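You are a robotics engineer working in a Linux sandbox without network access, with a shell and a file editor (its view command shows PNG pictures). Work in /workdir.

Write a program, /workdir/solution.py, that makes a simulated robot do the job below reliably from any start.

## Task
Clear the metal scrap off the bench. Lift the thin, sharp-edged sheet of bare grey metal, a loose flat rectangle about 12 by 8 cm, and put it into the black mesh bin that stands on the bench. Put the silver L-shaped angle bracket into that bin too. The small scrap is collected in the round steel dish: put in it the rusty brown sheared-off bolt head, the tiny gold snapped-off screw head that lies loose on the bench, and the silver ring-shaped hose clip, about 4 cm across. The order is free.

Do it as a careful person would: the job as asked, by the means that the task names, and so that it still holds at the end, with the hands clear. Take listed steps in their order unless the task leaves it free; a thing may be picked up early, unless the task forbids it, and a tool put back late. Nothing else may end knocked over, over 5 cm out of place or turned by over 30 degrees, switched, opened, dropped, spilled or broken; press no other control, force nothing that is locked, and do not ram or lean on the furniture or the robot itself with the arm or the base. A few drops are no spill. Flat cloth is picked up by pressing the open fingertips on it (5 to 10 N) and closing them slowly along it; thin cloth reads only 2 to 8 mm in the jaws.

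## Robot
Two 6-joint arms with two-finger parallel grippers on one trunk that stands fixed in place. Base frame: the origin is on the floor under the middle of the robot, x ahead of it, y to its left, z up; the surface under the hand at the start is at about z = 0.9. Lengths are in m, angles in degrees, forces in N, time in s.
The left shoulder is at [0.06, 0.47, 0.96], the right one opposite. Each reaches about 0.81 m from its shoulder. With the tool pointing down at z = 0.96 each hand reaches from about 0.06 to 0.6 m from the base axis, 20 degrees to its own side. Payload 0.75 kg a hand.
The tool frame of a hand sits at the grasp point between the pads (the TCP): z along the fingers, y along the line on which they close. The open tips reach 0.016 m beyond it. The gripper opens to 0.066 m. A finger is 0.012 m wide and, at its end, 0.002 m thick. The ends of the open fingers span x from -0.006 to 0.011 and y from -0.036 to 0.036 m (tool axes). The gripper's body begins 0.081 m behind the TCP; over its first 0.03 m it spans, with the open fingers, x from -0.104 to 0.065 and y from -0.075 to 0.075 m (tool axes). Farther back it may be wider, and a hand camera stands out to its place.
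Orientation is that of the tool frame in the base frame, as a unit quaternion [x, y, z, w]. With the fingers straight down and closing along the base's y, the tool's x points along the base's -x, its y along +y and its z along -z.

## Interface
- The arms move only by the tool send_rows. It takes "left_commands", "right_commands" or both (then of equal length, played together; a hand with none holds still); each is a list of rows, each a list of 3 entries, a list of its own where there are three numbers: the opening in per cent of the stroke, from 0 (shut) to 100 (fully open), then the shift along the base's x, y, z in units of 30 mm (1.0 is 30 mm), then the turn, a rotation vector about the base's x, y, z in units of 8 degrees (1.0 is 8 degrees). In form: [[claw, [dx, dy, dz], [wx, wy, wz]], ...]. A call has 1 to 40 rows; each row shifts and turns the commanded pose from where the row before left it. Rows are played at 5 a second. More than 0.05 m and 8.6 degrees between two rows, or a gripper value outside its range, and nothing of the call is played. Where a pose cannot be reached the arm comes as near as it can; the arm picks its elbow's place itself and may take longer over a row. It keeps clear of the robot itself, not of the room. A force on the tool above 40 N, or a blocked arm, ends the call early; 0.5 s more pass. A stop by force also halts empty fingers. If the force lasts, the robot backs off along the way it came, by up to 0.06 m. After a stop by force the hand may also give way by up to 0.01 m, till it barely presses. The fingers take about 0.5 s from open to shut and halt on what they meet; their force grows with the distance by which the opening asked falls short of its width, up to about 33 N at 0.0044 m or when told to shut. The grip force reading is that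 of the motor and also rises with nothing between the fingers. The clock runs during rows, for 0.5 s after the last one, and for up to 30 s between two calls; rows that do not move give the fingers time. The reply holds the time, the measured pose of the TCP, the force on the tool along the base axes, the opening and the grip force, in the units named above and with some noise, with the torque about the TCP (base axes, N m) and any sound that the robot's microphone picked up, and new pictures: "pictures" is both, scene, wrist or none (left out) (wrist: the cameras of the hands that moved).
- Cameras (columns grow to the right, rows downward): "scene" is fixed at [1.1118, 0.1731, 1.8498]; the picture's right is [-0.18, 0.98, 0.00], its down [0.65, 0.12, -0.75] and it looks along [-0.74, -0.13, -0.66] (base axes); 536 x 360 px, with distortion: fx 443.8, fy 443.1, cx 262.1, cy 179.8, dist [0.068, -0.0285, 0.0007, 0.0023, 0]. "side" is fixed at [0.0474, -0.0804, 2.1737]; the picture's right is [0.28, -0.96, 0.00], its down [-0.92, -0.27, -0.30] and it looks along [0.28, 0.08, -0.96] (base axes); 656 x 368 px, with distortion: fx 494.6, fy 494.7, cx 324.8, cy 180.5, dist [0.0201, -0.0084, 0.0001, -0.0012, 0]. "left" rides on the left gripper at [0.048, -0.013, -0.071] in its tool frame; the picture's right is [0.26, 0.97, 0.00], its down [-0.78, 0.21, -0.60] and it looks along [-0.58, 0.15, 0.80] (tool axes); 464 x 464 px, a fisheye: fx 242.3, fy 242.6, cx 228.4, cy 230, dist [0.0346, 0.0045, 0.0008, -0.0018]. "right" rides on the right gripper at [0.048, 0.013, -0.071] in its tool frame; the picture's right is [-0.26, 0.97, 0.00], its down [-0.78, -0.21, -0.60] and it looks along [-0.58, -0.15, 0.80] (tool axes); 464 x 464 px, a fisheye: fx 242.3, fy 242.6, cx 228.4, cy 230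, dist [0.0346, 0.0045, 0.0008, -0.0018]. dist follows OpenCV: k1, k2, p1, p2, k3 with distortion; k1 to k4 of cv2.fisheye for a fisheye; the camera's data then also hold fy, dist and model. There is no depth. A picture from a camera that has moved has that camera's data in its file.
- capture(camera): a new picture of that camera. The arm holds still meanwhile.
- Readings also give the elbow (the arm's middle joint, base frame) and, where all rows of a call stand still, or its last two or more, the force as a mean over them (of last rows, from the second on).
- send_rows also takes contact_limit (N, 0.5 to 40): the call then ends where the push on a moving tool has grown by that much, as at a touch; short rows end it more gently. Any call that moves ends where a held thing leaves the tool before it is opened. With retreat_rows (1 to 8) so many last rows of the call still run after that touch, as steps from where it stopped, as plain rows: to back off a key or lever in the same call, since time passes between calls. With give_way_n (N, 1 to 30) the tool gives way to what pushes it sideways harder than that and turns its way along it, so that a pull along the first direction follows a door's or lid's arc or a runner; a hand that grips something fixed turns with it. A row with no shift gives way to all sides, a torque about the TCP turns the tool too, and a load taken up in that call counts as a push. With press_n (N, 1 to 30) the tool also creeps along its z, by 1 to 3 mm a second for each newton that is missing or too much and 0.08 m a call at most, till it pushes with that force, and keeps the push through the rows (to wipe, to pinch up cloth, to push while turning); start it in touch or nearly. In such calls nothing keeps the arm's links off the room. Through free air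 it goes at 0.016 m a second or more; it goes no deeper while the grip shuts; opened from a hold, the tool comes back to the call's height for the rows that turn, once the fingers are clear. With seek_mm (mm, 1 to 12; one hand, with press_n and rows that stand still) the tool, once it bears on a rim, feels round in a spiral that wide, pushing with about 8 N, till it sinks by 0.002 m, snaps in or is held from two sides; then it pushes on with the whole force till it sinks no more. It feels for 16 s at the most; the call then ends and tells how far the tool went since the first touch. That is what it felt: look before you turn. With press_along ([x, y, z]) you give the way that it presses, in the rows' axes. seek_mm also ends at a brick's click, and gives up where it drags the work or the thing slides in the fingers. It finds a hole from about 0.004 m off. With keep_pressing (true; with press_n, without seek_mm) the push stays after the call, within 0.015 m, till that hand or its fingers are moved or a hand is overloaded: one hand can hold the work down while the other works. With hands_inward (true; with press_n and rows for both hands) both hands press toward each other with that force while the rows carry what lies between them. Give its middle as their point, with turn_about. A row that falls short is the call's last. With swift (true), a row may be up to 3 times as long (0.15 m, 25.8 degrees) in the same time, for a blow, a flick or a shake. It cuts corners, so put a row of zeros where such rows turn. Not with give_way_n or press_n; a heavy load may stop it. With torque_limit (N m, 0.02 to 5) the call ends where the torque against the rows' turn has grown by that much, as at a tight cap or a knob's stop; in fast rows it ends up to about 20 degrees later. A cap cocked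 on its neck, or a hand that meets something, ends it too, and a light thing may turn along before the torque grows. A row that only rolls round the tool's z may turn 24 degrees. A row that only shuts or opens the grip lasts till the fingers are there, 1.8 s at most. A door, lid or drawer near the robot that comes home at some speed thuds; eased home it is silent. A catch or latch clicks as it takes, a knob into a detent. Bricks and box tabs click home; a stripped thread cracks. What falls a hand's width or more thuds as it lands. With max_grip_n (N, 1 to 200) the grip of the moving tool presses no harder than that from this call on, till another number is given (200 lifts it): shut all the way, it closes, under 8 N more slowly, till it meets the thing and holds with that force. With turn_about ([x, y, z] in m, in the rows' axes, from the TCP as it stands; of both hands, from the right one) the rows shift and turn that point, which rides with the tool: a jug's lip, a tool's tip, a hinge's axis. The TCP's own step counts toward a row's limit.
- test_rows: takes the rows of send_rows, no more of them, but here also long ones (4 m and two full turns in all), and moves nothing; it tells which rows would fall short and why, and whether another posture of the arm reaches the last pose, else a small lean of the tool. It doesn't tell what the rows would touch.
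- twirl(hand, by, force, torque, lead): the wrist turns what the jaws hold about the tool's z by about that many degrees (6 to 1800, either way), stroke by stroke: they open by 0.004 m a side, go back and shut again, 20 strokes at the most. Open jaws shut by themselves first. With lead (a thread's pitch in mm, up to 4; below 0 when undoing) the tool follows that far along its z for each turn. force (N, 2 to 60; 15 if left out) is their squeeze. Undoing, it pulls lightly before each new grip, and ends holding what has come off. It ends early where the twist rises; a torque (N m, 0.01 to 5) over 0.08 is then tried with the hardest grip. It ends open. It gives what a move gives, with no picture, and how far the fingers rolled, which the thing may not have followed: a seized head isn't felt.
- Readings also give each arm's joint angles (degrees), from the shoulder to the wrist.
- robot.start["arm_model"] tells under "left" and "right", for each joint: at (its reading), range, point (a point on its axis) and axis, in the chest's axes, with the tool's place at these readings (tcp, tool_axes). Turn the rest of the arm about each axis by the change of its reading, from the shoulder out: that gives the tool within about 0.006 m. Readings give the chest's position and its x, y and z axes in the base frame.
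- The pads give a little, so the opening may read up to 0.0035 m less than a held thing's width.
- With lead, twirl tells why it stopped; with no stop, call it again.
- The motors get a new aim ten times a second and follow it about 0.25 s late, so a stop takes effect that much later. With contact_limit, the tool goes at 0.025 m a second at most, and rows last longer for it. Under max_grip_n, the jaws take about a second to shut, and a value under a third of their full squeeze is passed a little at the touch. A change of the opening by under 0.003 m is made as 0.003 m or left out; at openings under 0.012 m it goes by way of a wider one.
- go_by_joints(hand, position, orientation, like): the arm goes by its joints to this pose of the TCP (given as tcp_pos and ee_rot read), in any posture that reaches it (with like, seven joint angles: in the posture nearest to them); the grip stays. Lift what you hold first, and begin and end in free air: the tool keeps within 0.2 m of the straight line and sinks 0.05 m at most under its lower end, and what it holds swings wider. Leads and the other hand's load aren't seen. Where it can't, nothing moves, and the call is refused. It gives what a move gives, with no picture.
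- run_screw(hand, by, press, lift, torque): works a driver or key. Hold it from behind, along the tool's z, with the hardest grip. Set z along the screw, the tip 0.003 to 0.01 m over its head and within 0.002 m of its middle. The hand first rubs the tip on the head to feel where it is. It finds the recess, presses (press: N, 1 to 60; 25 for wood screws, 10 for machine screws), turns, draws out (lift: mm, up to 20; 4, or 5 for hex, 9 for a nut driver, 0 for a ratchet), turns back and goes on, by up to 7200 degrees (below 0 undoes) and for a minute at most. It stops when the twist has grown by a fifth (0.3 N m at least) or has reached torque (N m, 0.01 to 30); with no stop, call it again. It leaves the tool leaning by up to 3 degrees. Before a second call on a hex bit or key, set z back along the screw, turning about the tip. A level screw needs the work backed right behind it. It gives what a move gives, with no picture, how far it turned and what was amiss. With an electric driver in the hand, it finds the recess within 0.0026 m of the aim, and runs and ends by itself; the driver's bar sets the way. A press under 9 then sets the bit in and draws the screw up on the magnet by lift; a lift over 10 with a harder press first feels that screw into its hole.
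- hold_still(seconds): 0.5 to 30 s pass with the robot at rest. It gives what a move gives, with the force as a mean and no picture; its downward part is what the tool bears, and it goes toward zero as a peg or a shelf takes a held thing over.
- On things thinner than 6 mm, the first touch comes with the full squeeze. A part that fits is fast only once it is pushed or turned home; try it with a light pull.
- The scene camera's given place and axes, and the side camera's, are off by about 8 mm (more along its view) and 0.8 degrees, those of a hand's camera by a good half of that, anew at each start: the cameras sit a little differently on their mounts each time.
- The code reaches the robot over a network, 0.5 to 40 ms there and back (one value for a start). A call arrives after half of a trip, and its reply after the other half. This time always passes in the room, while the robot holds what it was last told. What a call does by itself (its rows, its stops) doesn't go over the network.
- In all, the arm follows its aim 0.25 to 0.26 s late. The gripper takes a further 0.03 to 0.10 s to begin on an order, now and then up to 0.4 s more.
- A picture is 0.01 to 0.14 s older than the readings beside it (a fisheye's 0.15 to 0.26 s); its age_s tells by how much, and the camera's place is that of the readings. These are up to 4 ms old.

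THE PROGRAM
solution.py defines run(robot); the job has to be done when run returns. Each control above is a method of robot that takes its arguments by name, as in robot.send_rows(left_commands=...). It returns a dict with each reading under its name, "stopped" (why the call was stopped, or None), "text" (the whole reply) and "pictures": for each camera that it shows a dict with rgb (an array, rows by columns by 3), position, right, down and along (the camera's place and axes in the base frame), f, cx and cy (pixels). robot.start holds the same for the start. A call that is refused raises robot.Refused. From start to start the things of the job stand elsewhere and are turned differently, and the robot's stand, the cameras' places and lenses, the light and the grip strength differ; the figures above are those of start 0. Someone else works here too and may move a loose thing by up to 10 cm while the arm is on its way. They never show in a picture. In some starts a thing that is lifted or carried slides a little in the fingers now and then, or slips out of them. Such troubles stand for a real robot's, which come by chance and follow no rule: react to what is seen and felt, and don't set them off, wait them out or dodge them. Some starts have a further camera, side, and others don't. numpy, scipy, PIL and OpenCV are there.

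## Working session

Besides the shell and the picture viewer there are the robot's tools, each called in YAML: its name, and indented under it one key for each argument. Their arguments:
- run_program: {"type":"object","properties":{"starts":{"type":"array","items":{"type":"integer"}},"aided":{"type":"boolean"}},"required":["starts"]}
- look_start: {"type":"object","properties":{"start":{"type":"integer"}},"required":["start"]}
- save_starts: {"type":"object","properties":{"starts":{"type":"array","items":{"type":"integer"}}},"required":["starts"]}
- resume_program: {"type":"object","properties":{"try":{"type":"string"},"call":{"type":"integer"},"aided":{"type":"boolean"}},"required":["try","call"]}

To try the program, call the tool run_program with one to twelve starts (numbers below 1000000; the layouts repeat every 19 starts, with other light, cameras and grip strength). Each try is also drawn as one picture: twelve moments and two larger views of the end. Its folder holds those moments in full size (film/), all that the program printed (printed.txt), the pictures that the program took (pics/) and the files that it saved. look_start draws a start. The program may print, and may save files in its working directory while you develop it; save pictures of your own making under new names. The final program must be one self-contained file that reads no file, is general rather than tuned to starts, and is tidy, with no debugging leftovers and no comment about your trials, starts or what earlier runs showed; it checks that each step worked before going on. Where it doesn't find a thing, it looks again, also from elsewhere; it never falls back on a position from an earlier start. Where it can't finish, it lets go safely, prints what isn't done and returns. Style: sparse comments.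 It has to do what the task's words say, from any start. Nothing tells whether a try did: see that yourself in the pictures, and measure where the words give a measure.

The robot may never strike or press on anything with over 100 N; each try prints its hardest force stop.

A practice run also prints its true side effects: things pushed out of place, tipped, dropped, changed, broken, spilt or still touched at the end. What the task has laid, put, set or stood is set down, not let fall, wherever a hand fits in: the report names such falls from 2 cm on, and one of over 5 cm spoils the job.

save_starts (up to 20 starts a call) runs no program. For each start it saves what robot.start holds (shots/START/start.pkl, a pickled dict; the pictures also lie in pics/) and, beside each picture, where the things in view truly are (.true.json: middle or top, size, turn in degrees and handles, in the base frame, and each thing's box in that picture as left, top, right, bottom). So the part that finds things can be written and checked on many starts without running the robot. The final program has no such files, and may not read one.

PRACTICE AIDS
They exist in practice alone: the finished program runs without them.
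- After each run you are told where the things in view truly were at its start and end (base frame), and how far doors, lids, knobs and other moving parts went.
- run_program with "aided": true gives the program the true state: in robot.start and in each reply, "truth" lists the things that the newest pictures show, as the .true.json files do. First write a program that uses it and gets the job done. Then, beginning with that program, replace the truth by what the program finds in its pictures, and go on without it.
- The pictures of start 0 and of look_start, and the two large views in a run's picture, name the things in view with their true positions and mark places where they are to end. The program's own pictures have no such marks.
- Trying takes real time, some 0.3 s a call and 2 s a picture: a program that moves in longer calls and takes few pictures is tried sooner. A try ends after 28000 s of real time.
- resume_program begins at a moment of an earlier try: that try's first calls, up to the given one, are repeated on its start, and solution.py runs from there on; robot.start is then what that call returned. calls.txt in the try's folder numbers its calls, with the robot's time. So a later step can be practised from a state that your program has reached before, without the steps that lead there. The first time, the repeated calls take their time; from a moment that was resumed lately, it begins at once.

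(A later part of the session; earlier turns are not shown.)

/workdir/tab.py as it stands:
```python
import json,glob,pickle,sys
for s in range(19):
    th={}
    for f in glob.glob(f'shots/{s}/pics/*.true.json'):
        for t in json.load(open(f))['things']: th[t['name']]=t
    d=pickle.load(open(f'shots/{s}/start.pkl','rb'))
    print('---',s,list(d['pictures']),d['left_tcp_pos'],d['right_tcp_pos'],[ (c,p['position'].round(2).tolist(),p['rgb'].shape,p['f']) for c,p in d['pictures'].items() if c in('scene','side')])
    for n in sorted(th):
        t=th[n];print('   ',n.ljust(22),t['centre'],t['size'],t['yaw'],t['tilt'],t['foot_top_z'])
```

```bash
cd /workdir && ls runs && cat runs/013_start0/log.txt | cut -c1-200 | head -220; python tab.py 2>/dev/null | head -40
```

```text
002_start0
003_start0
004_start0
005_start0
006_start0
007_start1
007_start13
007_start3
008_start16
009_start0
009_start13
009_start3
009_start8
010_start20
010_start21
010_start23
010_start24
010_start25
010_start26
010_start28
010_start29
010_start30
010_start31
010_start33
010_start35
011_start0
012_start0
013_start0
014_start0
015_start3
search left [0.42 0.2  1.07] {'sheet': (([ 0.378, -0.425]), (1.0)), 'clip': (([0.262, 0.031]), 0.51), 'bolt': (([0.332, 0.089]), (0.79)), 'bracket': (([ 0.461, -0.418]), (0.76))}
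search right [ 0.49 -0.5   1.07] {'sheet': (([ 0.378, -0.425]), (1.0)), 'clip': (([0.262, 0.031]), 0.51), 'bolt': (([0.332, 0.089]), (0.79)), 'bracket': (([ 0.467, -0.411]), (0.89))}
search left [0.42 0.5  1.07] {'sheet': (([ 0.378, -0.425]), (1.0)), 'clip': (([0.262, 0.031]), 0.51), 'bolt': (([0.332, 0.089]), (0.79)), 'bracket': (([ 0.467, -0.411]), (0.89))}
search right [ 0.27 -0.3   1.07] {'sheet': (([ 0.376, -0.425]), (1.0)), 'clip': (([0.262, 0.031]), 0.51), 'bolt': (([0.332, 0.089]), (0.79)), 'bracket': (([ 0.467, -0.411]), (0.89))}
search left [0.49 0.1  1.07] {'sheet': (([ 0.376, -0.425]), (1.0)), 'clip': (([0.262, 0.031]), 0.51), 'bolt': (([0.332, 0.089]), (0.79)), 'bracket': (([ 0.467, -0.411]), (0.89))}
search right [ 0.49 -0.5   1.07] {'sheet': (([ 0.376, -0.425]), (1.0)), 'clip': (([0.262, 0.031]), 0.51), 'bolt': (([0.332, 0.089]), (0.79)), 'bracket': (([ 0.467, -0.411]), (0.89))}
search left [0.34 0.1  1.07] {'sheet': (([ 0.376, -0.425]), (1.0)), 'clip': (([0.271, 0.031]), 0.84), 'bolt': (([0.338, 0.084]), (0.8)), 'screw': (([ 0.243, -0.067]), (0.78)), 'bracket': (([ 0.467, -0
hover clip left 1.2 [0.272 0.031 0.916] 0.0 30.0 0
steady clip (([0.2754, 0.0287]), 0.72, 45, None)
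steady clip (([0.2754, 0.0286]), 0.73, 45, None)
hover clip left 0.9 [0.275 0.028 0.916] 0.0 -142.0 0
steady clip (([0.2746, 0.029 ]), 0.77, 45, None)
steady clip (([0.2748, 0.0292]), 0.76, 45, None)
aim clip [0.2724 0.0297 0.962 ] (([0.2763, 0.0305]), 0.72, 45)
aim clip [0.2755 0.0296 0.9394] (([0.2771, 0.031 ]), 0.78, 45)
feel 23.4 [   1.4 -939.4    4.8] [0.8 0.8 0. ]
feel 18.0 [   1.7 -934.     5.6] [1.1 0.4 0. ]
feel 14.7 [   1.4 -930.7    6.4] [0.9 0.2 0. ]
feel 11.2 [   0.9 -927.2    7.1] [0.1 0.4 0. ]
feel 9.3 [   2.  -925.3    6.6] [-0.7  0.   0. ]
feel 6.0 [   1.7 -922.     6.7] [-0.6 -0.4  0. ]
feel 2.8 [   1.5 -918.8    6.1] [-0.3 -1.   0. ]
feel 0.1 [   1.8 -916.1    8.9] [-0.6 -0.4  0. ]
feel 0.0 [   4.7 -916.    12.6] [-0.8 -0.2  0. ]
feel -0.2 [   7.5 -915.8   17.5] [-1.   0.1  0. ]
aim clip [0.277  0.0306 0.9159] (([0.2783, 0.0319]), 0.79, 50)
miss [ 0.8 -0.2 -0. ]
grip clip 0.0405
dish [0.501 0.113 0.979] (([0.487, 0.113]), 0.96)
feel 18.8 [  -3.2 -949.8    6. ] [1.6 0.9 0. ]
feel 17.4 [  -1.6 -948.4    4.6] [ 0.2 -0.6  0. ]
feel 15.1 [  -0.9 -946.1    6.9] [-0.8  0.1  0. ]
feel 9.8 [  -3.2 -940.8    5.8] [ 0.1 -0.3  0. ]
feel 7.8 [  -2.2 -938.8    6.9] [-0.5 -0.5  0. ]
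feel 4.8 [  -2.2 -935.8    7.2] [-0.3 -0.6  0. ]
feel 3.8 [  -0.2 -934.8    8.8] [-0.7 -0.1  0. ]
feel 1.7 [   0.7 -932.7   11.6] [-1.  -0.2  0. ]
feel 1.5 [   3.5 -932.5   16. ] [-1.2  0.   0. ]
feel 1.5 [   6.5 -932.5   16.5] [-1.2 -0.1  0. ]
in dish clip (([ 0.022, -0.003]), 0.59)
hover bolt left 0.2 [0.338 0.083 0.916] 0.0 -98.0 0
steady bolt (([0.3405, 0.0874]), (0.78), 0, None)
steady bolt (([0.3405, 0.0874]), (0.77), 0, None)
aim bolt [0.3388 0.0847 0.952 ] (([0.3407, 0.0881]), (0.76), 0)
aim bolt [0.3408 0.0886 0.9338] (([0.3409, 0.0897]), (0.7), 0)
feel 17.8 [  -4.2 -933.8    4.4] [-0.   0.1  0. ]
feel 15.8 [  -3.2 -931.8    4.3] [-0.2 -0.3  0. ]
feel 12.4 [  -3.6 -928.4    4.1] [ 0.1 -0.8  0. ]
feel 11.4 [  -1.6 -927.4    5.3] [-0.3 -0.4  0. ]
feel 10.5 [   0.5 -926.5    5.2] [-0.6 -0.1  0. ]
feel 8.5 [   1.5 -924.5    5.8] [-0.8 -0.   0. ]
feel 5.0 [   1.  -921.     5.8] [-0.1 -0.7  0. ]
feel 2.3 [   1.3 -918.3    6. ] [-0.  -0.9  0. ]
feel 0.2 [   2.2 -916.2    9.8] [ 0.1 -0.6  0. ]
feel 0.1 [   5.1 -916.1   15.5] [-0.1 -0.6  0. ]
feel 0.1 [   8.1 -916.1   19.5] [-0.2 -0.5  0. ]
aim bolt [0.3408 0.0892 0.9162] None
PRINT the bolt has moved from under the hand; looking again
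hover bolt left 0.2 [0.342 0.089 0.916] 0.0 -15.0 0
steady bolt (([0.3401, 0.0866]), (0.8), 0, None)
steady bolt (([0.3401, 0.0866]), (0.8), 0, None)
hover bolt left 0.2 [0.34  0.086 0.916] 0.0 -98.0 0
steady bolt (([0.3399, 0.0871]), (0.76), 0, None)
steady bolt (([0.3399, 0.087 ]), (0.75), 0, None)
aim bolt [0.3388 0.0876 0.9548] (([0.3404, 0.0882]), (0.74), 0)
aim bolt [0.3403 0.0866 0.9383] (([0.3408, 0.0895]), (0.75), 0)
feel 22.3 [   0.3 -938.3    4.9] [0.4 1.9 0. ]
feel 17.8 [   0.9 -933.8    6. ] [0.7 1.1 0. ]
feel 15.8 [   1.9 -931.8    7.1] [0.5 1.  0. ]
feel 12.6 [   1.7 -928.6    7.1] [ 0.7 -0.1  0. ]
feel 9.9 [   2.  -925.9    5.7] [-0.4 -0.5  0. ]
feel 6.1 [   1.2 -922.1    5.8] [-0.9  0.5  0. ]
feel 2.4 [   0.5 -918.4    6. ] [-0.4 -0.2  0. ]
feel 0.1 [   1.2 -916.1    8.5] [-0.3 -0.5  0. ]
feel 0.0 [   4.1 -916.    15.1] [-0.6 -0.5  0. ]
feel 0.0 [   7.1 -916.    18.8] [-0.7 -0.5  0. ]
aim bolt [0.3412 0.089  0.9161] None
PRINT the bolt has moved from under the hand; looking again
hover bolt left 0.2 [0.342 0.089 0.916] 0.0 -15.0 0
steady bolt (([0.3398, 0.0868]), (0.81), 0, None)
steady bolt (([0.3397, 0.0866]), (0.8), 0, None)
hover bolt left 0.2 [0.34  0.086 0.916] 0.0 -98.0 0
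steady bolt (([0.3401, 0.087 ]), (0.76), 0, None)
steady bolt (([0.3401, 0.087 ]), (0.75), 0, None)
aim bolt [0.339  0.0861 0.9572] (([0.3409, 0.0884]), (0.78), 0)
aim bolt [0.3391 0.0869 0.9392] (([0.3409, 0.0897]), (0.71), 0)
feel 23.2 [   1.2 -939.2    5.3] [1.7 1.8 0. ]
feel 17.9 [   1.5 -933.9    6. ] [0.5 1.5 0. ]
feel 14.5 [   1.1 -930.5    6. ] [-0.2 -0.1  0. ]
feel 11.1 [   0.7 -927.1    5.7] [ 0.1 -0.5  0. ]
feel 9.1 [   1.7 -925.1    5.7] [ 0.1 -0.6  0. ]
feel 6.2 [   1.8 -922.2    6.4] [-0.3 -0.1  0. ]
feel 3.3 [   1.9 -919.3    6.6] [-0.  -0.6  0. ]
feel 0.2 [   1.8 -916.2    8.5] [-0.5 -0.2  0. ]
feel 0.1 [   4.7 -916.1   15.3] [-0.8 -0.2  0. ]
feel 0.1 [   7.7 -916.1   18.5] [-0.8 -0.2  0. ]
aim bolt [0.3413 0.089  0.9162] None
PRINT the bolt has moved from under the hand; looking again
hover bolt left 0.2 [0.342 0.089 0.916] 0.0 -15.0 0
steady bolt (([0.3397, 0.0867]), (0.81), 0, None)
steady bolt (([0.3396, 0.0867]), (0.83), 0, None)
hover bolt left 0.2 [0.339 0.086 0.916] 0.0 -98.0 0
steady bolt (([0.3396, 0.0868]), (0.77), 0, None)
steady bolt (([0.3397, 0.0871]), (0.76), 0, None)
aim bolt [0.3394 0.0868 0.9584] (([0.3406, 0.0886]), (0.77), 0)
aim bolt [0.3391 0.0873 0.9398] (([0.3405, 0.0891]), (0.71), 0)
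feel 23.8 [   1.8 -939.8    5.8] [1.3 0.8 0. ]
feel 18.0 [   1.9 -934.     6.2] [ 1.3 -0.1  0. ]
feel 15.6 [   2.5 -931.6    7.5] [0.6 0.3 0. ]
feel 11.9 [   1.8 -927.9    6.1] [-0.   0.5  0. ]
feel 9.0 [   1.9 -925.     5.5] [-0.4 -0.5  0. ]
feel 5.7 [   1.6 -921.7    5.9] [-0.8 -0.5  0. ]
feel 2.4 [   1.3 -918.4    6.3] [-0.7 -0.1  0. ]
feel 0.0 [   1.9 -916.    10.9] [-0.6 -0.7  0. ]
feel 0.0 [   4.9 -916.    17.2] [-0.8 -0.6  0. ]
feel 0.0 [   7.9 -916.    20.4] [-0.9 -0.6  0. ]
aim bolt [0.3409 0.0888 0.9161] None
PRINT the bolt has moved from under the hand; looking again
hover bolt left 0.2 [0.341 0.089 0.916] 0.0 -15.0 0
steady bolt (([0.34  , 0.0866]), (0.76), 0, None)
steady bolt (([0.3401, 0.0868]), (0.77), 0, None)
hover bolt left 0.2 [0.34  0.086 0.916] 0.0 -98.0 0
steady bolt (([0.3397, 0.0871]), (0.75), 0, None)
steady bolt (([0.3398, 0.0871]), (0.76), 0, None)
aim bolt [0.339  0.0883 0.9548] (([0.3406, 0.0883]), (0.76), 0)
aim bolt [0.3396 0.0879 0.9392] (([0.3406, 0.0892]), (0.76), 0)
feel 23.2 [   1.2 -939.2    6.2] [0.9 0.3 0. ]
feel 17.8 [   1.4 -933.8    6.9] [0.3 1.1 0. ]
feel 15.0 [   1.6 -931.     6.6] [0.5 1.1 0. ]
feel 12.6 [   2.2 -928.6    6.5] [0.2 0.1 0. ]
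feel 9.4 [   2.  -925.4    5.8] [-0.4  0.1  0. ]
feel 6.4 [   2.  -922.4    6.2] [ 0.4 -0.6  0. ]
feel 3.4 [   2.  -919.4    6. ] [-0.4  0.   0. ]
feel 1.0 [   2.6 -917.     6.8] [-0.4  0.   0. ]
feel 0.1 [   4.7 -916.1   13.1] [-0.3  0.   0. ]
feel 0.1 [   7.7 -916.1   17.6] [-0.5  0.1  0. ]
aim bolt [0.3408 0.0882 0.9161] None
PRINT the bolt has moved from under the hand; looking again
hover bolt left 0.2 [0.342 0.089 0.916] 0.0 -15.0 0
steady bolt (([0.3395, 0.0866]), (0.81), 0, None)
steady bolt (([0.3394, 0.0865]), (0.83), 0, None)
hover bolt left 0.2 [0.339 0.086 0.916] 0.0 -98.0 0
steady bolt (([0.3399, 0.0868]), (0.77), 0, None)
steady bolt (([0.3397, 0.087 ]), (0.74), 0, None)
aim bolt [0.3387 0.0882 0.9561] (([0.3403, 0.0885]), (0.74), 0)
aim bolt [0.3395 0.0873 0.9395] (([0.3407, 0.0893]), (0.75), 0)
feel 23.5 [   1.5 -939.5    4.5] [1.1 1.  0. ]
feel 18.1 [   1.9 -934.1    7. ] [0.6 1.4 0. ]
feel 15.7 [   2.5 -931.7    6.3] [0.3 0.5 0. ]
feel 12.8 [   2.6 -928.8    5.9] [-0.2 -0.3  0. ]
feel 8.2 [   1.  -924.2    5.5] [-0.4  0.1  0. ]
feel 5.9 [   1.7 -921.9    6.9] [-0.3 -0.2  0. ]
feel 2.7 [   1.5 -918.7    6.4] [-0.4 -0.4  0. ]
feel 0.1 [   1.9 -916.1    9.6] [-0.7  0.   0. ]
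feel 0.1 [   4.9 -916.1   15.8] [-0.9  0.   0. ]
feel 0.1 [   7.9 -916.1   18.9] [-1.  0.  0.]
aim bolt [0.3413 0.0884 0.9162] None
PRINT the bolt has moved from under the hand; looking again
hover screw left 3.4 [ 0.243 -0.068  0.917] 10.0 -67.0 0
steady screw (([ 0.2573, -0.0684]), 1.0, 0, None)
steady screw (([ 0.2571, -0.0683]), 1.0, 0, None)
hover screw left 2.1 [ 0.257 -0.068  0.917] 20.0 -15.0 0
steady screw (([ 0.2566, -0.0643]), 1.0, 0, None)
steady screw (([ 0.2566, -0.0643]), (1.0), 0, None)
aim screw [ 0.2561 -0.0616  0.961 ] (([ 0.2562, -0.0636]), (0.82), 0)
aim screw [ 0.2563 -0.0628  0.9379] (([ 0.2561, -0.0634]), (0.83), 0)
feel 20.5 [  -1.5 -937.9    6.5] [ 0.  -0.7  0. ]
feel 17.2 [  -0.6 -934.6    6.7] [-0.3  0.2  0. ]
feel 14.3 [  -0.5 -931.7    7.3] [-0.3  0.3  0. ]
feel 12.8 [   1.  -930.2    6.4] [-0.3  0.4  0. ]
feel 7.3 [  -1.5 -924.7    5.8] [ 0.  -0.4  0. ]
feel 4.9 [  -0.9 -922.3    4.4] [ 0.  -0.3  0. ]
feel 3.3 [   0.5 -920.7    6.9] [-0.1  0.8  0. ]
feel 0.6 [   0.8 -918.     6. ] [-0.3  0.8  0. ]
feel -1.6 [   1.6 -915.8   13.3] [0.  0.4 0. ]
feel -1.5 [   4.7 -915.9   16. ] [0.1 0.7 0. ]
feel -1.5 [   7.7 -915.9   17.9] [0.1 0.8 0. ]
aim screw [ 0.2561 -0.0639  0.9159] (([ 0.2572, -0.0637]), 1.0, 0)
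miss [-1.2  0.3  0.5]
grip screw 0.0084
dish [0.461 0.093 0.985] (([0.482, 0.111]), 0.87)
dish [0.459 0.093 0.979] (([0.483, 0.111]), 0.86)
feel 23.2 [   1.2 -954.2    6.1] [-0.2  0.6  0. ]
feel 18.1 [  -0.9 -949.1    5.5] [0.2 0.6 0. ]
feel 15.2 [  -0.8 -946.2    6.4] [0.5 0.3 0. ]
feel 12.1 [  -0.9 -943.1    6.6] [0.8 0.1 0. ]
feel 9.3 [  -0.7 -940.3    5.8] [1. 0. 0.]
feel 5.8 [  -1.2 -936.8    6.3] [ 1.1 -0.5  0. ]
feel 4.6 [   0.6 -935.6    4.6] [0.6 0.1 0. ]
feel 2.6 [   1.6 -933.6    7.5] [0.7 0.3 0. ]
feel 2.7 [   4.7 -933.7    9.4] [-0.2  0.8  0. ]
feel 1.5 [   6.5 -932.5   14.3] [-0.9  1.1  0. ]
in dish screw (([-0.023, -0.023]), 1.0)
hover bracket right 1.6 [ 0.443 -0.407  0.932] 0.0 -105.0 0
steady bracket (([ 0.4623, -0.4132]), (0.78), -14, 'flat')
steady bracket (([ 0.4644, -0.4112]), (0.8), -15, 'flat')
aim bracket [ 0.4411 -0.4063  0.9792] (([ 0.4623, -0.4128]), (0.69), -16)
grip bracket 0.0015
bin [ 0.497 -0.157  1.279] [ 0.527 -0.136  1.202] 50.0 [ 0.51  -0.147] None
release [ 0.001  0.002 -0.008] [0.037 0.245 0.252]
pinch at right -0.345
steady sheet (([ 0.38  , -0.4206]), (1.0), 88, None)
steady sheet (([ 0.3801, -0.4206]), (1.0), 88, None)
sheet right [ 0.3801 -0.4206] 0.2569 0.03 0.2456
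steady sheet (([ 0.38  , -0.4209]), (1.0), 88, None)
steady sheet (([ 0.38  , -0.4209]), (1.0), 88, None)
feel 26.1 [   4.1 -945.1    7.8] [ 1.6 -0.1  0. ]
feel 18.2 [   3.2 -937.2    7.1] [ 0.2 -0.1  0. ]
feel 14.7 [   2.8 -933.7    6.9] [-0.7  0.   0. ]
feel 12.2 [   3.3 -931.2    7. ] [0.2 0.3 0. ]
feel 9.0 [   3.1 -928.     7.9] [-0.   0.5  0. ]
feel 6.5 [   3.6 -925.5    7.6] [0.1 0.4 0. ]
feel 3.3 [   3.4 -922.3    6.9] [-0.   0.2  0. ]
feel 0.2 [   3.3 -919.2    9.2] [-0.3  0.3  0. ]
feel 0.0 [   6.1 -919.    19.7] [-0.5  0.4  0. ]
feel 0.0 [   9.1 -919.    22.8] [-0.6  0.5  0. ]
drag [-82.5  75.6] [ 5.3  0.  24.4] -10.3
drag [-53.3  46.4] [16.3 -3.6 21.7] -10.7
drag [-16.2  10.8] [17.2 -1.3 23.5] -10.8
drag [-5.7  1.8] [17.8 -1.7 21.6] -10.9
--- 0 ['scene', 'right', 'left', 'side'] [0.3003, 0.4696, 1.158] [0.3001, -0.4701, 1.1582] [('scene', [1.11, 0.17, 1.85], (360, 536, 3), 443.8), ('side', [0.05, -0.08, 2.17], (368, 656, 3), 494.6)]
    angle bracket          [0.465, -0.41, 0.925] [0.05, 0.035, 0.05] -13.0 0 [0.9, 0.95]
    box cover plate        [0.38, -0.42, 0.901] [0.12, 0.08, 0.003] -90.0 0 [0.9, 0.903]
    hose clip              [0.283, 0.036, 0.906] [0.042, 0.049, 0.012] 137.0 0 [0.9, 0.912]
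    sheared bolt head      [0.343, 0.09, 0.905] [0.015, 0.013, 0.009] -147.0 0 [0.9, 0.909]
    snapped screw head     [0.26, -0.064, 0.904] [0.01, 0.01, 0.008] 51.0 0 [0.9, 0.908]
    steel parts dish       [0.484, 0.115, 0.921] [0.15, 0.146, 0.042] 11.0 0 [0.9, 0.942]
    waste paper basket     [0.517, -0.136, 1.045] [0.26, 0.26, 0.29] 179.0 0 [0.9, 1.19]
--- 1 ['scene', 'right', 'left', 'side'] [0.3004, 0.4698, 1.1583] [0.3004, -0.4696, 1.1581] [('scene', [0.51, -1.0, 2.0], (360, 536, 3), 477.5), ('side', [0.07, 0.11, 2.09], (368, 656, 3), 331.7)]
    angle bracket          [0.466, -0.317, 0.925] [0.05, 0.035, 0.05] -75.0 0 [0.9, 0.95]
    box cover plate        [0.38, -0.32, 0.901] [0.12, 0.08, 0.003] -90.0 0 [0.9, 0.903]
    hose clip              [0.27, 0.011, 0.906] [0.042, 0.049, 0.012] 1.0 0 [0.9, 0.912]
    sheared bolt head      [0.296, 0.21, 0.905] [0.015, 0.013, 0.009] 175.0 0 [0.9, 0.909]
    snapped screw head     [0.317, 0.11, 0.904] [0.01, 0.01, 0.008] 31.0 0 [0.9, 0.908]
    steel parts dish       [0.458, 0.262, 0.921] [0.15, 0.146, 0.042] -76.0 0 [0.9, 0.942]
    waste paper basket     [0.553, -0.115, 1.045] [0.26, 0.26, 0.29] 180.0 0 [0.9, 1.19]
--- 2 ['scene', 'right', 'left', 'side'] [0.3004, 0.4705, 1.158] [0.3003, -0.4701, 1.1585] [('scene', [0.06, 0.57, 1.98], (360, 536, 3), 382.0), ('side', [0.66, -0.18, 2.16], (368, 656, 3), 458.3)]
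    angle bracket          [0.498, -0.466, 0.925] [0.05, 0.035, 0.05] 122.0 0 [0.9, 0.95]
    box cover plate        [0.38, -0.32, 0.901] [0.12, 0.08, 0.003] -90.0 0 [0.9, 0.903]
    hose clip              [0.309, 0.101, 0.906] [0.042, 0.049, 0.012] 27.0 0 [0.9, 0.912]
    sheared bolt head      [0.334, 0.2, 0.905] [0.015, 0.013, 0.009] -80.0 0 [0.9, 0.909]
    snapped screw head     [0.322, -0.012, 0.904] [0.01, 0.01, 0.008] -75.0 0 [0.9, 0.908]
    steel parts dish       [0.487, 0.232, 0.921] [0.15, 0.146, 0.042] 95.0 0 [0.9, 0.942]
    waste paper basket     [0.53, -0.1, 1.045] [0.26, 0.26, 0.29] -90.0 0 [0.9, 1.19]
--- 3 ['scene', 'right', 'left', 'side'] [0.3001, 0.4702, 1.1576] [0.3003, -0.4698, 1.1586] [('scene', [0.3, 0.67, 1.94], (360, 536, 3), 342.0), ('side', [0.48, 0.07, 2.19], (368, 656, 3), 466.6)]
    angle bracket          [0.461, -0.289, 0.925] [0.05, 0.035, 0.05] 157.0 0 [0.9, 0.95]
    box cover plate        [0.38, -0.12, 0.901] [0.12, 0.08, 0.003] -90.0 0 [0.9, 0.903]
    hose clip              [0.272, 0.211, 0.906] [0.042, 0.049, 0.012] -147.0 0 [0.9, 0.912]
    sheared bolt head      [0.363, 0.452, 0.905] [0.015, 0.013, 0.009] -68.0 0 [0.9, 0.909]
    snapped screw head     [0.29, 0.095, 0.904] [0.01, 0.01, 0.008] -149.0 0 [0.9, 0.908]
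    steel parts dish       [0.502, 0.377, 0.921] [0.15, 0.146, 0.042] -70.0 0 [0.9, 0.942]
    ten millimetre nut     [0.6, -0.565, 0.904] [0.019, 0.016, 0.008] -90.0 0 [0.9, 0.908]
    ten millimetre washer  [0.57, -0.615, 0.901] [0.024, 0.024, 0.003] -65.0 0 [0.9, 0.903]
    waste paper basket     [0.508, 0.127, 1.045] [0.26, 0.26, 0.29] -174.0 0 [0.9, 1.19]
--- 4 ['scene', 'right', 'left', 'side'] [0.3003, 0.4698, 1.1581] [0.3007, -0.4701, 1.1581] [('scene', [0.1, 0.75, 1.79], (360, 536, 3), 316.8), ('side', [0.79, -0.12, 2.12], (368, 656, 3), 498.4)]
    angle bracket          [0.513, -0.444, 0.925] [0.05, 0.035, 0.05] 41.0 0 [0.9, 0.95]
    box cover plate        [0.43, -0.37, 0.901] [0.12, 0.08, 0.003] -90.0 0 [0.9, 0.903]
    hose clip              [0.367, 0.071, 0.906] [0.042, 0.049, 0.012] 179.0 0 [0.9, 0.912]
    sheared bolt head      [0.449, 0.072, 0.905] [0.015, 0.013, 0.009] -77.0 0 [0.9, 0.909]
    snapped screw head     [0.333, 0.007, 0.904] [0.01, 0.01, 0.008] -24.0 0 [0.9, 0.908]
```

View /workdir/start0/pics/000_scene.png

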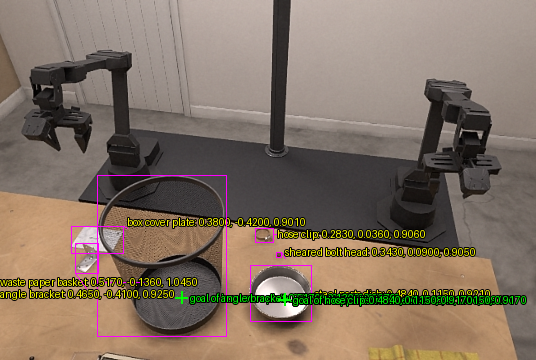

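```bash
cd /workdir && tail -n +221 runs/013_start0/log.txt | cut -c1-200 | grep -v "^feel" | head -70; python tab.py 2>/dev/null | grep -v "^---" | awk '{print}' | sed -e 's/\[0\.[0-9]*, 0\.[0-9]*, 0\.[0-9]*\] \([-0-9.]*\) 0 .*/ \1/' | tr -s ' ' | awk 'BEGIN{n=-1} /angle bracket/{n++; printf "\n%d:", n} {gsub(/angle bracket/,"BR");gsub(/box cover plate/,"SH");gsub(/hose clip/,"CL");gsub(/sheared bolt head/,"BO");gsub(/snapped screw head/,"SC");gsub(/steel parts dish/,"DI");gsub(/waste paper basket/,"BIN"); printf "%s;", $0}' | sed -e 's/, [01]\.[0-9]*\]/]/g' | cut -c1-330
```

```text
drag [-1.2 -0.3] [18.6 -0.7 25.5] -10.7
steady sheet (([ 0.2907, -0.3464]), (0.99), 88, None)
steady sheet (([ 0.2903, -0.346 ]), (0.99), 88, None)
sheet right [ 0.2903 -0.346 ] 0.2489 0.73 0.2456
steady sheet (([ 0.2907, -0.3466]), (0.99), 88, None)
steady sheet (([ 0.291 , -0.3465]), (0.99), 88, None)
drag [-26.5   0. ] [ 0.8 -1.9 32. ] -11.2
drag [-16.2  -0.8] [16.5  3.  22.4] -11.5
drag [-5.  -1.5] [18.7  4.7 24.1] -11.6
drag [-1.6 -1. ] [19.3  2.9 20. ] -11.6
drag [ 0.9 -0.7] [18.6  5.4 20.9] -11.8
steady sheet (([ 0.257 , -0.3488]), (0.94), 88, None)
steady sheet (([ 0.257 , -0.3488]), (0.94), 88, None)
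sheet right [ 0.257  -0.3488] 0.2492 0.57 0.2456
grip sheet 0.0
PRINT the jaws missed the sheet; looking again
pinch at right -0.349
PRINT no free path for the right arm; looking again
pinch at right -0.349
PRINT no free path for the right arm; looking again
pinch at right -0.349
PRINT no free path for the right arm; looking again
pinch at right -0.349
PRINT no free path for the right arm; looking again
pinch at right -0.349
PRINT no free path for the right arm; looking again
Traceback (most recent call last):
  File "solution.py", line 1487, in run
    _run(robot)
    ~~~~^^^^^^^
  File "solution.py", line 1471, in run
    job.work()
    ~~~~~~~~^^
  File "solution.py", line 1462, in work
    arm.park()
    ~~~~~~~~^^
  File "solution.py", line 809, in park
    self.travel(*self.home)
    ~~~~~~~~~~~^^^^^^^^^^^^
  File "solution.py", line 764, in travel
    self.follow(self.plan(self.inverse(np.as(pos, float), rot)[0]), 0.022 if len(self.load) else 0.03)
                ~~~~~~~~~^^^^^^^^^^^^^^^^^^^^^^^^^^^^^^^^^^^^^^^^^^^^^^
  File "solution.py", line 730, in plan
    raise Setback("no free path for the %s arm" % self.side)
<run_path>.Setback: no free path for the right arm


0: BR [0.465, -0.41] -13.0; SH [0.38, -0.42] -90.0; CL [0.283, 0.036] 137.0; BO [0.343, 0.09] -147.0; SC [0.26, -0.064] 51.0; DI [0.484, 0.115] 11.0; BIN [0.517, -0.136] 179.0;
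1: BR [0.466, -0.317] -75.0; SH [0.38, -0.32] -90.0; CL [0.27, 0.011] 1.0; BO [0.296, 0.21] 175.0; SC [0.317, 0.11] 31.0; DI [0.458, 0.262] -76.0; BIN [0.553, -0.115] 180.0;
2: BR [0.498, -0.466] 122.0; SH [0.38, -0.32] -90.0; CL [0.309, 0.101] 27.0; BO [0.334, 0.2] -80.0; SC [0.322, -0.012] -75.0; DI [0.487, 0.232] 95.0; BIN [0.53, -0.1] -90.0;
3: BR [0.461, -0.289] 157.0; SH [0.38, -0.12] -90.0; CL [0.272, 0.211] -147.0; BO [0.363, 0.452] -68.0; SC [0.29, 0.095] -149.0; DI [0.502, 0.377] -70.0; ten millimetre nut [0.6, -0.565] -90.0; ten millimetre washer [0.57, -0.615] -65.0; BIN [0.508, 0.127] -174.0;
4: BR [0.513, -0.444] 41.0; SH [0.43, -0.37] -90.0; CL [0.367, 0.071] 179.0; BO [0.449, 0.072] -77.0; SC [0.333, 0.007] -24.0; DI [0.549, 0.228] 11.0; BIN [0.556, -0.174] 3.0;
5: BR [0.533, -0.491] 1.0; SH [0.43, -0.37] -90.0; CL [0.342, 0.093] 15.0; BO [0.404, 0.293] -124.0; SC [0.353, -0.026] 13.0; DI [0.521, 0.209] -174.0; BIN [0.568, -0.16] -89.0;
6: BR [0.451, -0.339] -162.0; SH [0.38, -0.32] -90.0; CL [0.37, 0.224] -1.0; BO [0.382, 0.31] 115.0; SC [0.261, -0.039] 114.0; DI [0.499, 0.243] -166.0; BIN [0.53, -0.1] -90.0;
7: BR [0.478, -0.267] 53.0; SH [0.38, -0.12] -90.0; CL [0.341, 0.175] -48.0; BO [0.328, 0.363] -74.0; SC [0.257, 0.205] 16.0; DI [0.486, 0.419] 78.0; ten millimetre nut [0.6, -0.565] -90.0; ten millimetre washer [0.57, -0.615] -65.0; BIN [0.539, 0.08] 86.0;
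8: BR [0.397, -0.435] -80.0; SH [0.38, -0.32] -90.0; CL [0.296, -0.002] -12.0; BO [0.326, 0.24] -19.0; SC [0.323, -0.097] 148.0; DI [0.451, 0.299] -33.0; BIN [0.521, -0.111] -98.0;
9: BR [0.406, -0.555] 7.0; SH [0.38, -0.42] -90.0; CL [0.342, 0.077] 50.0; BO [0.289, 0.234] 71.0; SC [0.29, -0.191] -30.0; DI [0.475, 0.134] 87.0; BIN [0.532, -0.16] 82.0;
10: BR [0.496, -0.237] -6.0; SH [0.38, -0.12] -90.0; CL [0.279, 0.28] 117.0; BO [0.32, 0.368] -12.0; SC [0.354, 0.178] 77.0; DI [0.492, 0.338] -163.0; ten millimetre nut [0.6, -0.565] -90.0; ten millimetre washer [0.57, -0.615] -65.0; BIN [0.511, 0.094] 93.0;
11: BR [0.473, -0.271] 48.0; SH [0.38, -0.12] -90.0; CL [0.271, 0.23] 110.0; BO [0.304, 0.375] -46.0; SC [0.34, 0.358] -8.0; DI [0.498, 0.458] 103.0; ten millimetre nut [0.6, -0.565] -90.0; ten millimetre washer [0.57, -0.615] -65.0; BIN [0.511, 0.131] -80.0;
12: BR [0.405, -0.581] -41.0; SH [0.38, -0.42] -90.0; CL [0.443, 0.02] -58.0; BO [0.291, 0.13] -148.0; SC [0.253, 0.014] -107.0; DI [0.455, 0.194] -39.0; BIN [0.53, -0.2] -90.0;
13: BR [0.509, -0.335] 19.0; SH [0.43, -0.37] -90.0; CL [0.438, 0.09] 171.0; BO [0.316, 0.213] 163.0; SC [0.415, -0.118] 166.0; DI [0.531, 0.233] 26.0; BIN [0.58, -0.15] -90.0;
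14: BR [0.446, -0.418] 153.0; SH [0.38, -0.32] -90.0; CL [0.325, 0.103] 11.0; BO [0.425, 0.326] -122.0; SC [0.362, 0.005] -59.0; DI [0.498, 0.153] 77.0; BIN [0.545, -0.125] -179.0;
15: BR [0.469, -0.482] 89.0; SH [0.38, -0.37] -90.0; CL [0.281, -0.046] 100.0; BO [0.451, 0.074] 1.0; SC [0.373, 0.014] -56.0; DI [0.477, 0.216] 11.0; BIN [0.533, -0.165] 86.0;
16: BR [0.438, -0.559] 104.0; SH [0.43, -0.42] -90.0; CL [0.443, 0.015] -10.0; BO [0.408, 0.26] -40.0; SC [0.372, -0.049] 111.0; DI [0.536, 0.184] -82.0; BIN [0.606, -0.248] 0.0;
17: BR [0.523, -0.325] 54.0; SH [0.43, -0.17] -90.0; CL [0.337, 0.217] 60.0; BO [0.511, 0.445] 27.0; SC [0.375, 0.129] 90.0; DI [0.541, 0.333] 83.0; BIN [0.566, 0.1] 89.0;
18: BR [0.459, -0.278] 56.0; SH [0.38, -0.12] -90.0; CL [0.38, 0.365] -136.0; BO [0.255, 0.357] -8.0; SC [0.257, 0.148] 48.0; DI [0.5, 0.37] -90.0; ten millimetre nut [0.6, -0.565] -90.0; ten millimetre washer [0.57, -0.615] -65.0; BIN [0.53, 0.1] -90.0;
```

```bash
cd /workdir && cat dev/lib.py dev/data.py dev/t11.py dev/mont.py; cat runs/014_start0/printed.txt | cut -c1-400 | head -30; cat runs/015_start3/printed.txt | cut -c1-300 | head -40
```

```text
from data import *
import time,warnings
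exec(''.join(open('/workdir/src/'+f).read() for f in('a_geom.py','b_see.py','b_things.py','c_arm.py')))
np.set_printoptions(suppress=True,linewidth=200,precision=3)
def mounts(L):
    out={}
    for side in('left','right'):
        P=[l for l in L if l['side']==side]
        b=np.max([l['pic']['rgb'].astype(np.float32).mean(-1) for l in P[:4]],0)
        out[side]=camera_mount(P[0]['pic'],P[0]['p'],P[0]['R'],b)
    return out
def views(L):
    m=mounts(L)
    for l in L:
        room=Room(); T=l['T']
        room.bin=np.array(T['bin']['centre'][:2]); room.dish=np.array(T['dish']['centre'][:2]); room.edge=T['sheet']['centre'][0]-0.13
        yield l,View(l['pic'],room,(l['p'],l['R'],l['w']),m[l['side']] if m[l['side']] is not None else np.zeros(3))
import sys,pickle,json,glob,os,re
import numpy as np, cv2
NAMES=dict(sheet='box cover plate',bin='waste paper basket',bracket='angle bracket',bolt='sheared bolt head',dish='steel parts dish',screw='snapped screw head',clip='hose clip')
def load(pat='runs/0[01][09]_start*/log.pkl'):
    for f in sorted(glob.glob('/workdir/'+pat)):
        L=pickle.load(open(f,'rb'))
        T={}
        for l in L:
            l['pic']['rgb']=cv2.imdecode(l['pic']['rgb'],1)
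            for t in l['truth']:
                for k,n in NAMES.items():
                    if t['name']==n: T.setdefault(k,t)
        for l in L:
            l['T']=dict(T)
            for t in l['truth']:
                for k,n in NAMES.items():
                    if t['name']==n: T[k]=l['T'][k]=t
        yield f.split('/')[-2],L
def sheet(ims,cols,out='/workdir/pics/a.png'):
    h=max(i.shape[0] for i in ims); w=max(i.shape[1] for i in ims)
    M=np.zeros(((len(ims)+cols-1)//cols*h,cols*w,3),np.uint8)
    for k,i in enumerate(ims): M[k//cols*h:k//cols*h+i.shape[0],k%cols*w:k%cols*w+i.shape[1]]=i if i.ndim==3 else i[...,None]
    cv2.imwrite(out,M[...,::-1])
from lib import *
import collections
F=dict(screw=find_screw,bolt=find_bolt,clip=find_clip)
if sys.argv[1:]: F={k:F[k] for k in sys.argv[1:]}
st=collections.defaultdict(list); bad=[]; good=collections.defaultdict(list); fps=collections.defaultdict(list)
for name,L in load():
    for i,(l,v) in enumerate(views(L)):
        for k,f in F.items():
            c=np.array(l['T'][k]['centre']); t0=time.time()
            r=f(v,l['p'],0.25); dt=time.time()-t0
            vis=np.isfinite(around(v,v.light,c[:2],c[2],(0.001,0.012 if k!='clip' else 0.025))).mean()>0.9 and not behind_bin(v.room,v.pos,c)
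            d=norm(c-v.pos); px=v.pixel_size(c)
            hit=sorted([s for s in r if norm(s.xy-c[:2])<0.015+0.1*d],key=lambda s:-s.quality)[:1]
            fp=[s for s in r if s not in hit]
            if vis and px<0.002 and norm(c[:2]-l['p'][:2])<0.22: 
                st[k].append((px,len(hit),dt))
                if not hit: bad.append((name,i,k,'miss',round(px*1e3,2),v.project(c),l))
                else: good[k].append(np.r_[px*1e3,getattr(hit[0],'info',[]),wrap(hit[0].yaw-l['T'][k]['yaw'] if 'yaw' in l['T'][k] else 0)])
            for s in fp: bad.append((name,i,k,'fp',round(s.quality,2),v.project(at(s.xy,0.905)),l)); fps[k].append(np.r_[v.pixel_size(at(s.xy,.9))*1e3,getattr(s,'info',[])])
for k,a in st.items():
    a=np.array(a); print(k,len(a),[(lo,int(((a[:,0]>=lo/1e3)&(a[:,0]<hi/1e3)).sum()),float(round((a[(a[:,0]>=lo/1e3)&(a[:,0]<hi/1e3),1]>0).mean(),2))) for lo,hi in((0,0.8),(0.8,1.3),(1.3,2))],a[:,2].mean())
    print(np.nanpercentile(good[k],[0,5,50,95,100],0))
    if fps[k]: print('fp',len(fps[k]));print(np.nanpercentile(fps[k],[0,5,50,95,100],0))
pickle.dump((good,fps),open('/tmp/f.pkl','wb'))
print(collections.Counter((b[2],b[3]) for b in bad))
ims=[]
for b in sorted(bad,key=lambda b:-b[4]-10*(b[3]=='miss'))[:48]:
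    im=cv2.resize(cv2.getRectSubPix(b[6]['pic']['rgb'],(60,60),tuple(map(float,b[5]))),None,fx=2.5,fy=2.5,interpolation=cv2.INTER_CUBIC)
    cv2.putText(im,f'{b[0][9:]}/{b[1]} {b[2]} {b[3]}',(2,12),0,0.42,(0,255,0),1); cv2.putText(im,str(b[4]),(2,145),0,0.42,(0,255,0),1); ims.append(im)
if ims: sheet(ims,12,'/workdir/pics/b.png')
import sys,cv2,numpy as np,os
# usage: mont.py out cols scale files...
out,cols,sc=sys.argv[1],int(sys.argv[2]),float(sys.argv[3])
ims=[]
for f in sys.argv[4:]:
    im=cv2.imread(f); im=cv2.resize(im,None,fx=sc,fy=sc,interpolation=cv2.INTER_CUBIC if sc>1 else cv2.INTER_AREA)
    cv2.putText(im,os.path.basename(f)[:-4],(3,14),0,0.5,(0,255,0),1); ims.append(im)
h=max(i.shape[0] for i in ims); w=max(i.shape[1] for i in ims)
rows=(len(ims)+cols-1)//cols
M=np.zeros((rows*h,cols*w,3),np.uint8)
for k,i in enumerate(ims): M[k//cols*h:k//cols*h+i.shape[0],k%cols*w:k%cols*w+i.shape[1]]=i
cv2.imwrite(out,M)
[0.2982, -0.4685, 1.2403] None [] ['right hand out of reach, approached as far as the arm can: row 3 (row 3: joint 5 at its end (1 is at the shoulder); short by 0.008 m and 0.0 degrees)', "right joints allow a turn about the tool's z of: [170.0, -170.0]"]
[0.2985, -0.4683, 1.241] None [] ["right joints allow a turn about the tool's z of: [170.0, -170.0]"]
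[0.3048, -0.4697, 1.1797] None [] ["right joints allow a turn about the tool's z of: [170.0, -170.0]"]
[0.303, -0.47, 1.1201] None [] ["right joints allow a turn about the tool's z of: [170.0, -170.0]"]
[0.3005, -0.4693, 0.9173] stopped in row 9 (right hand): the force on the tool passed its limit at 53 N (the readings are from after the stop); the commanded pose is now the measured one ['stops so far', 'stopped in row 9 (right hand)'] ["right joints allow a turn about the tool's z of: [170.0, -170
[0.3004, -0.4693, 0.9174] None ['stops so far'] ["right joints allow a turn about the tool's z of: [170.0, -170.0]", 'stops so far: 1, the hardest at 53 N']
[0.3009, -0.4694, 0.9697] None ['stops so far'] ["right joints allow a turn about the tool's z of: [170.0, -170.0]", 'stops so far: 1, the hardest at 53 N']
```

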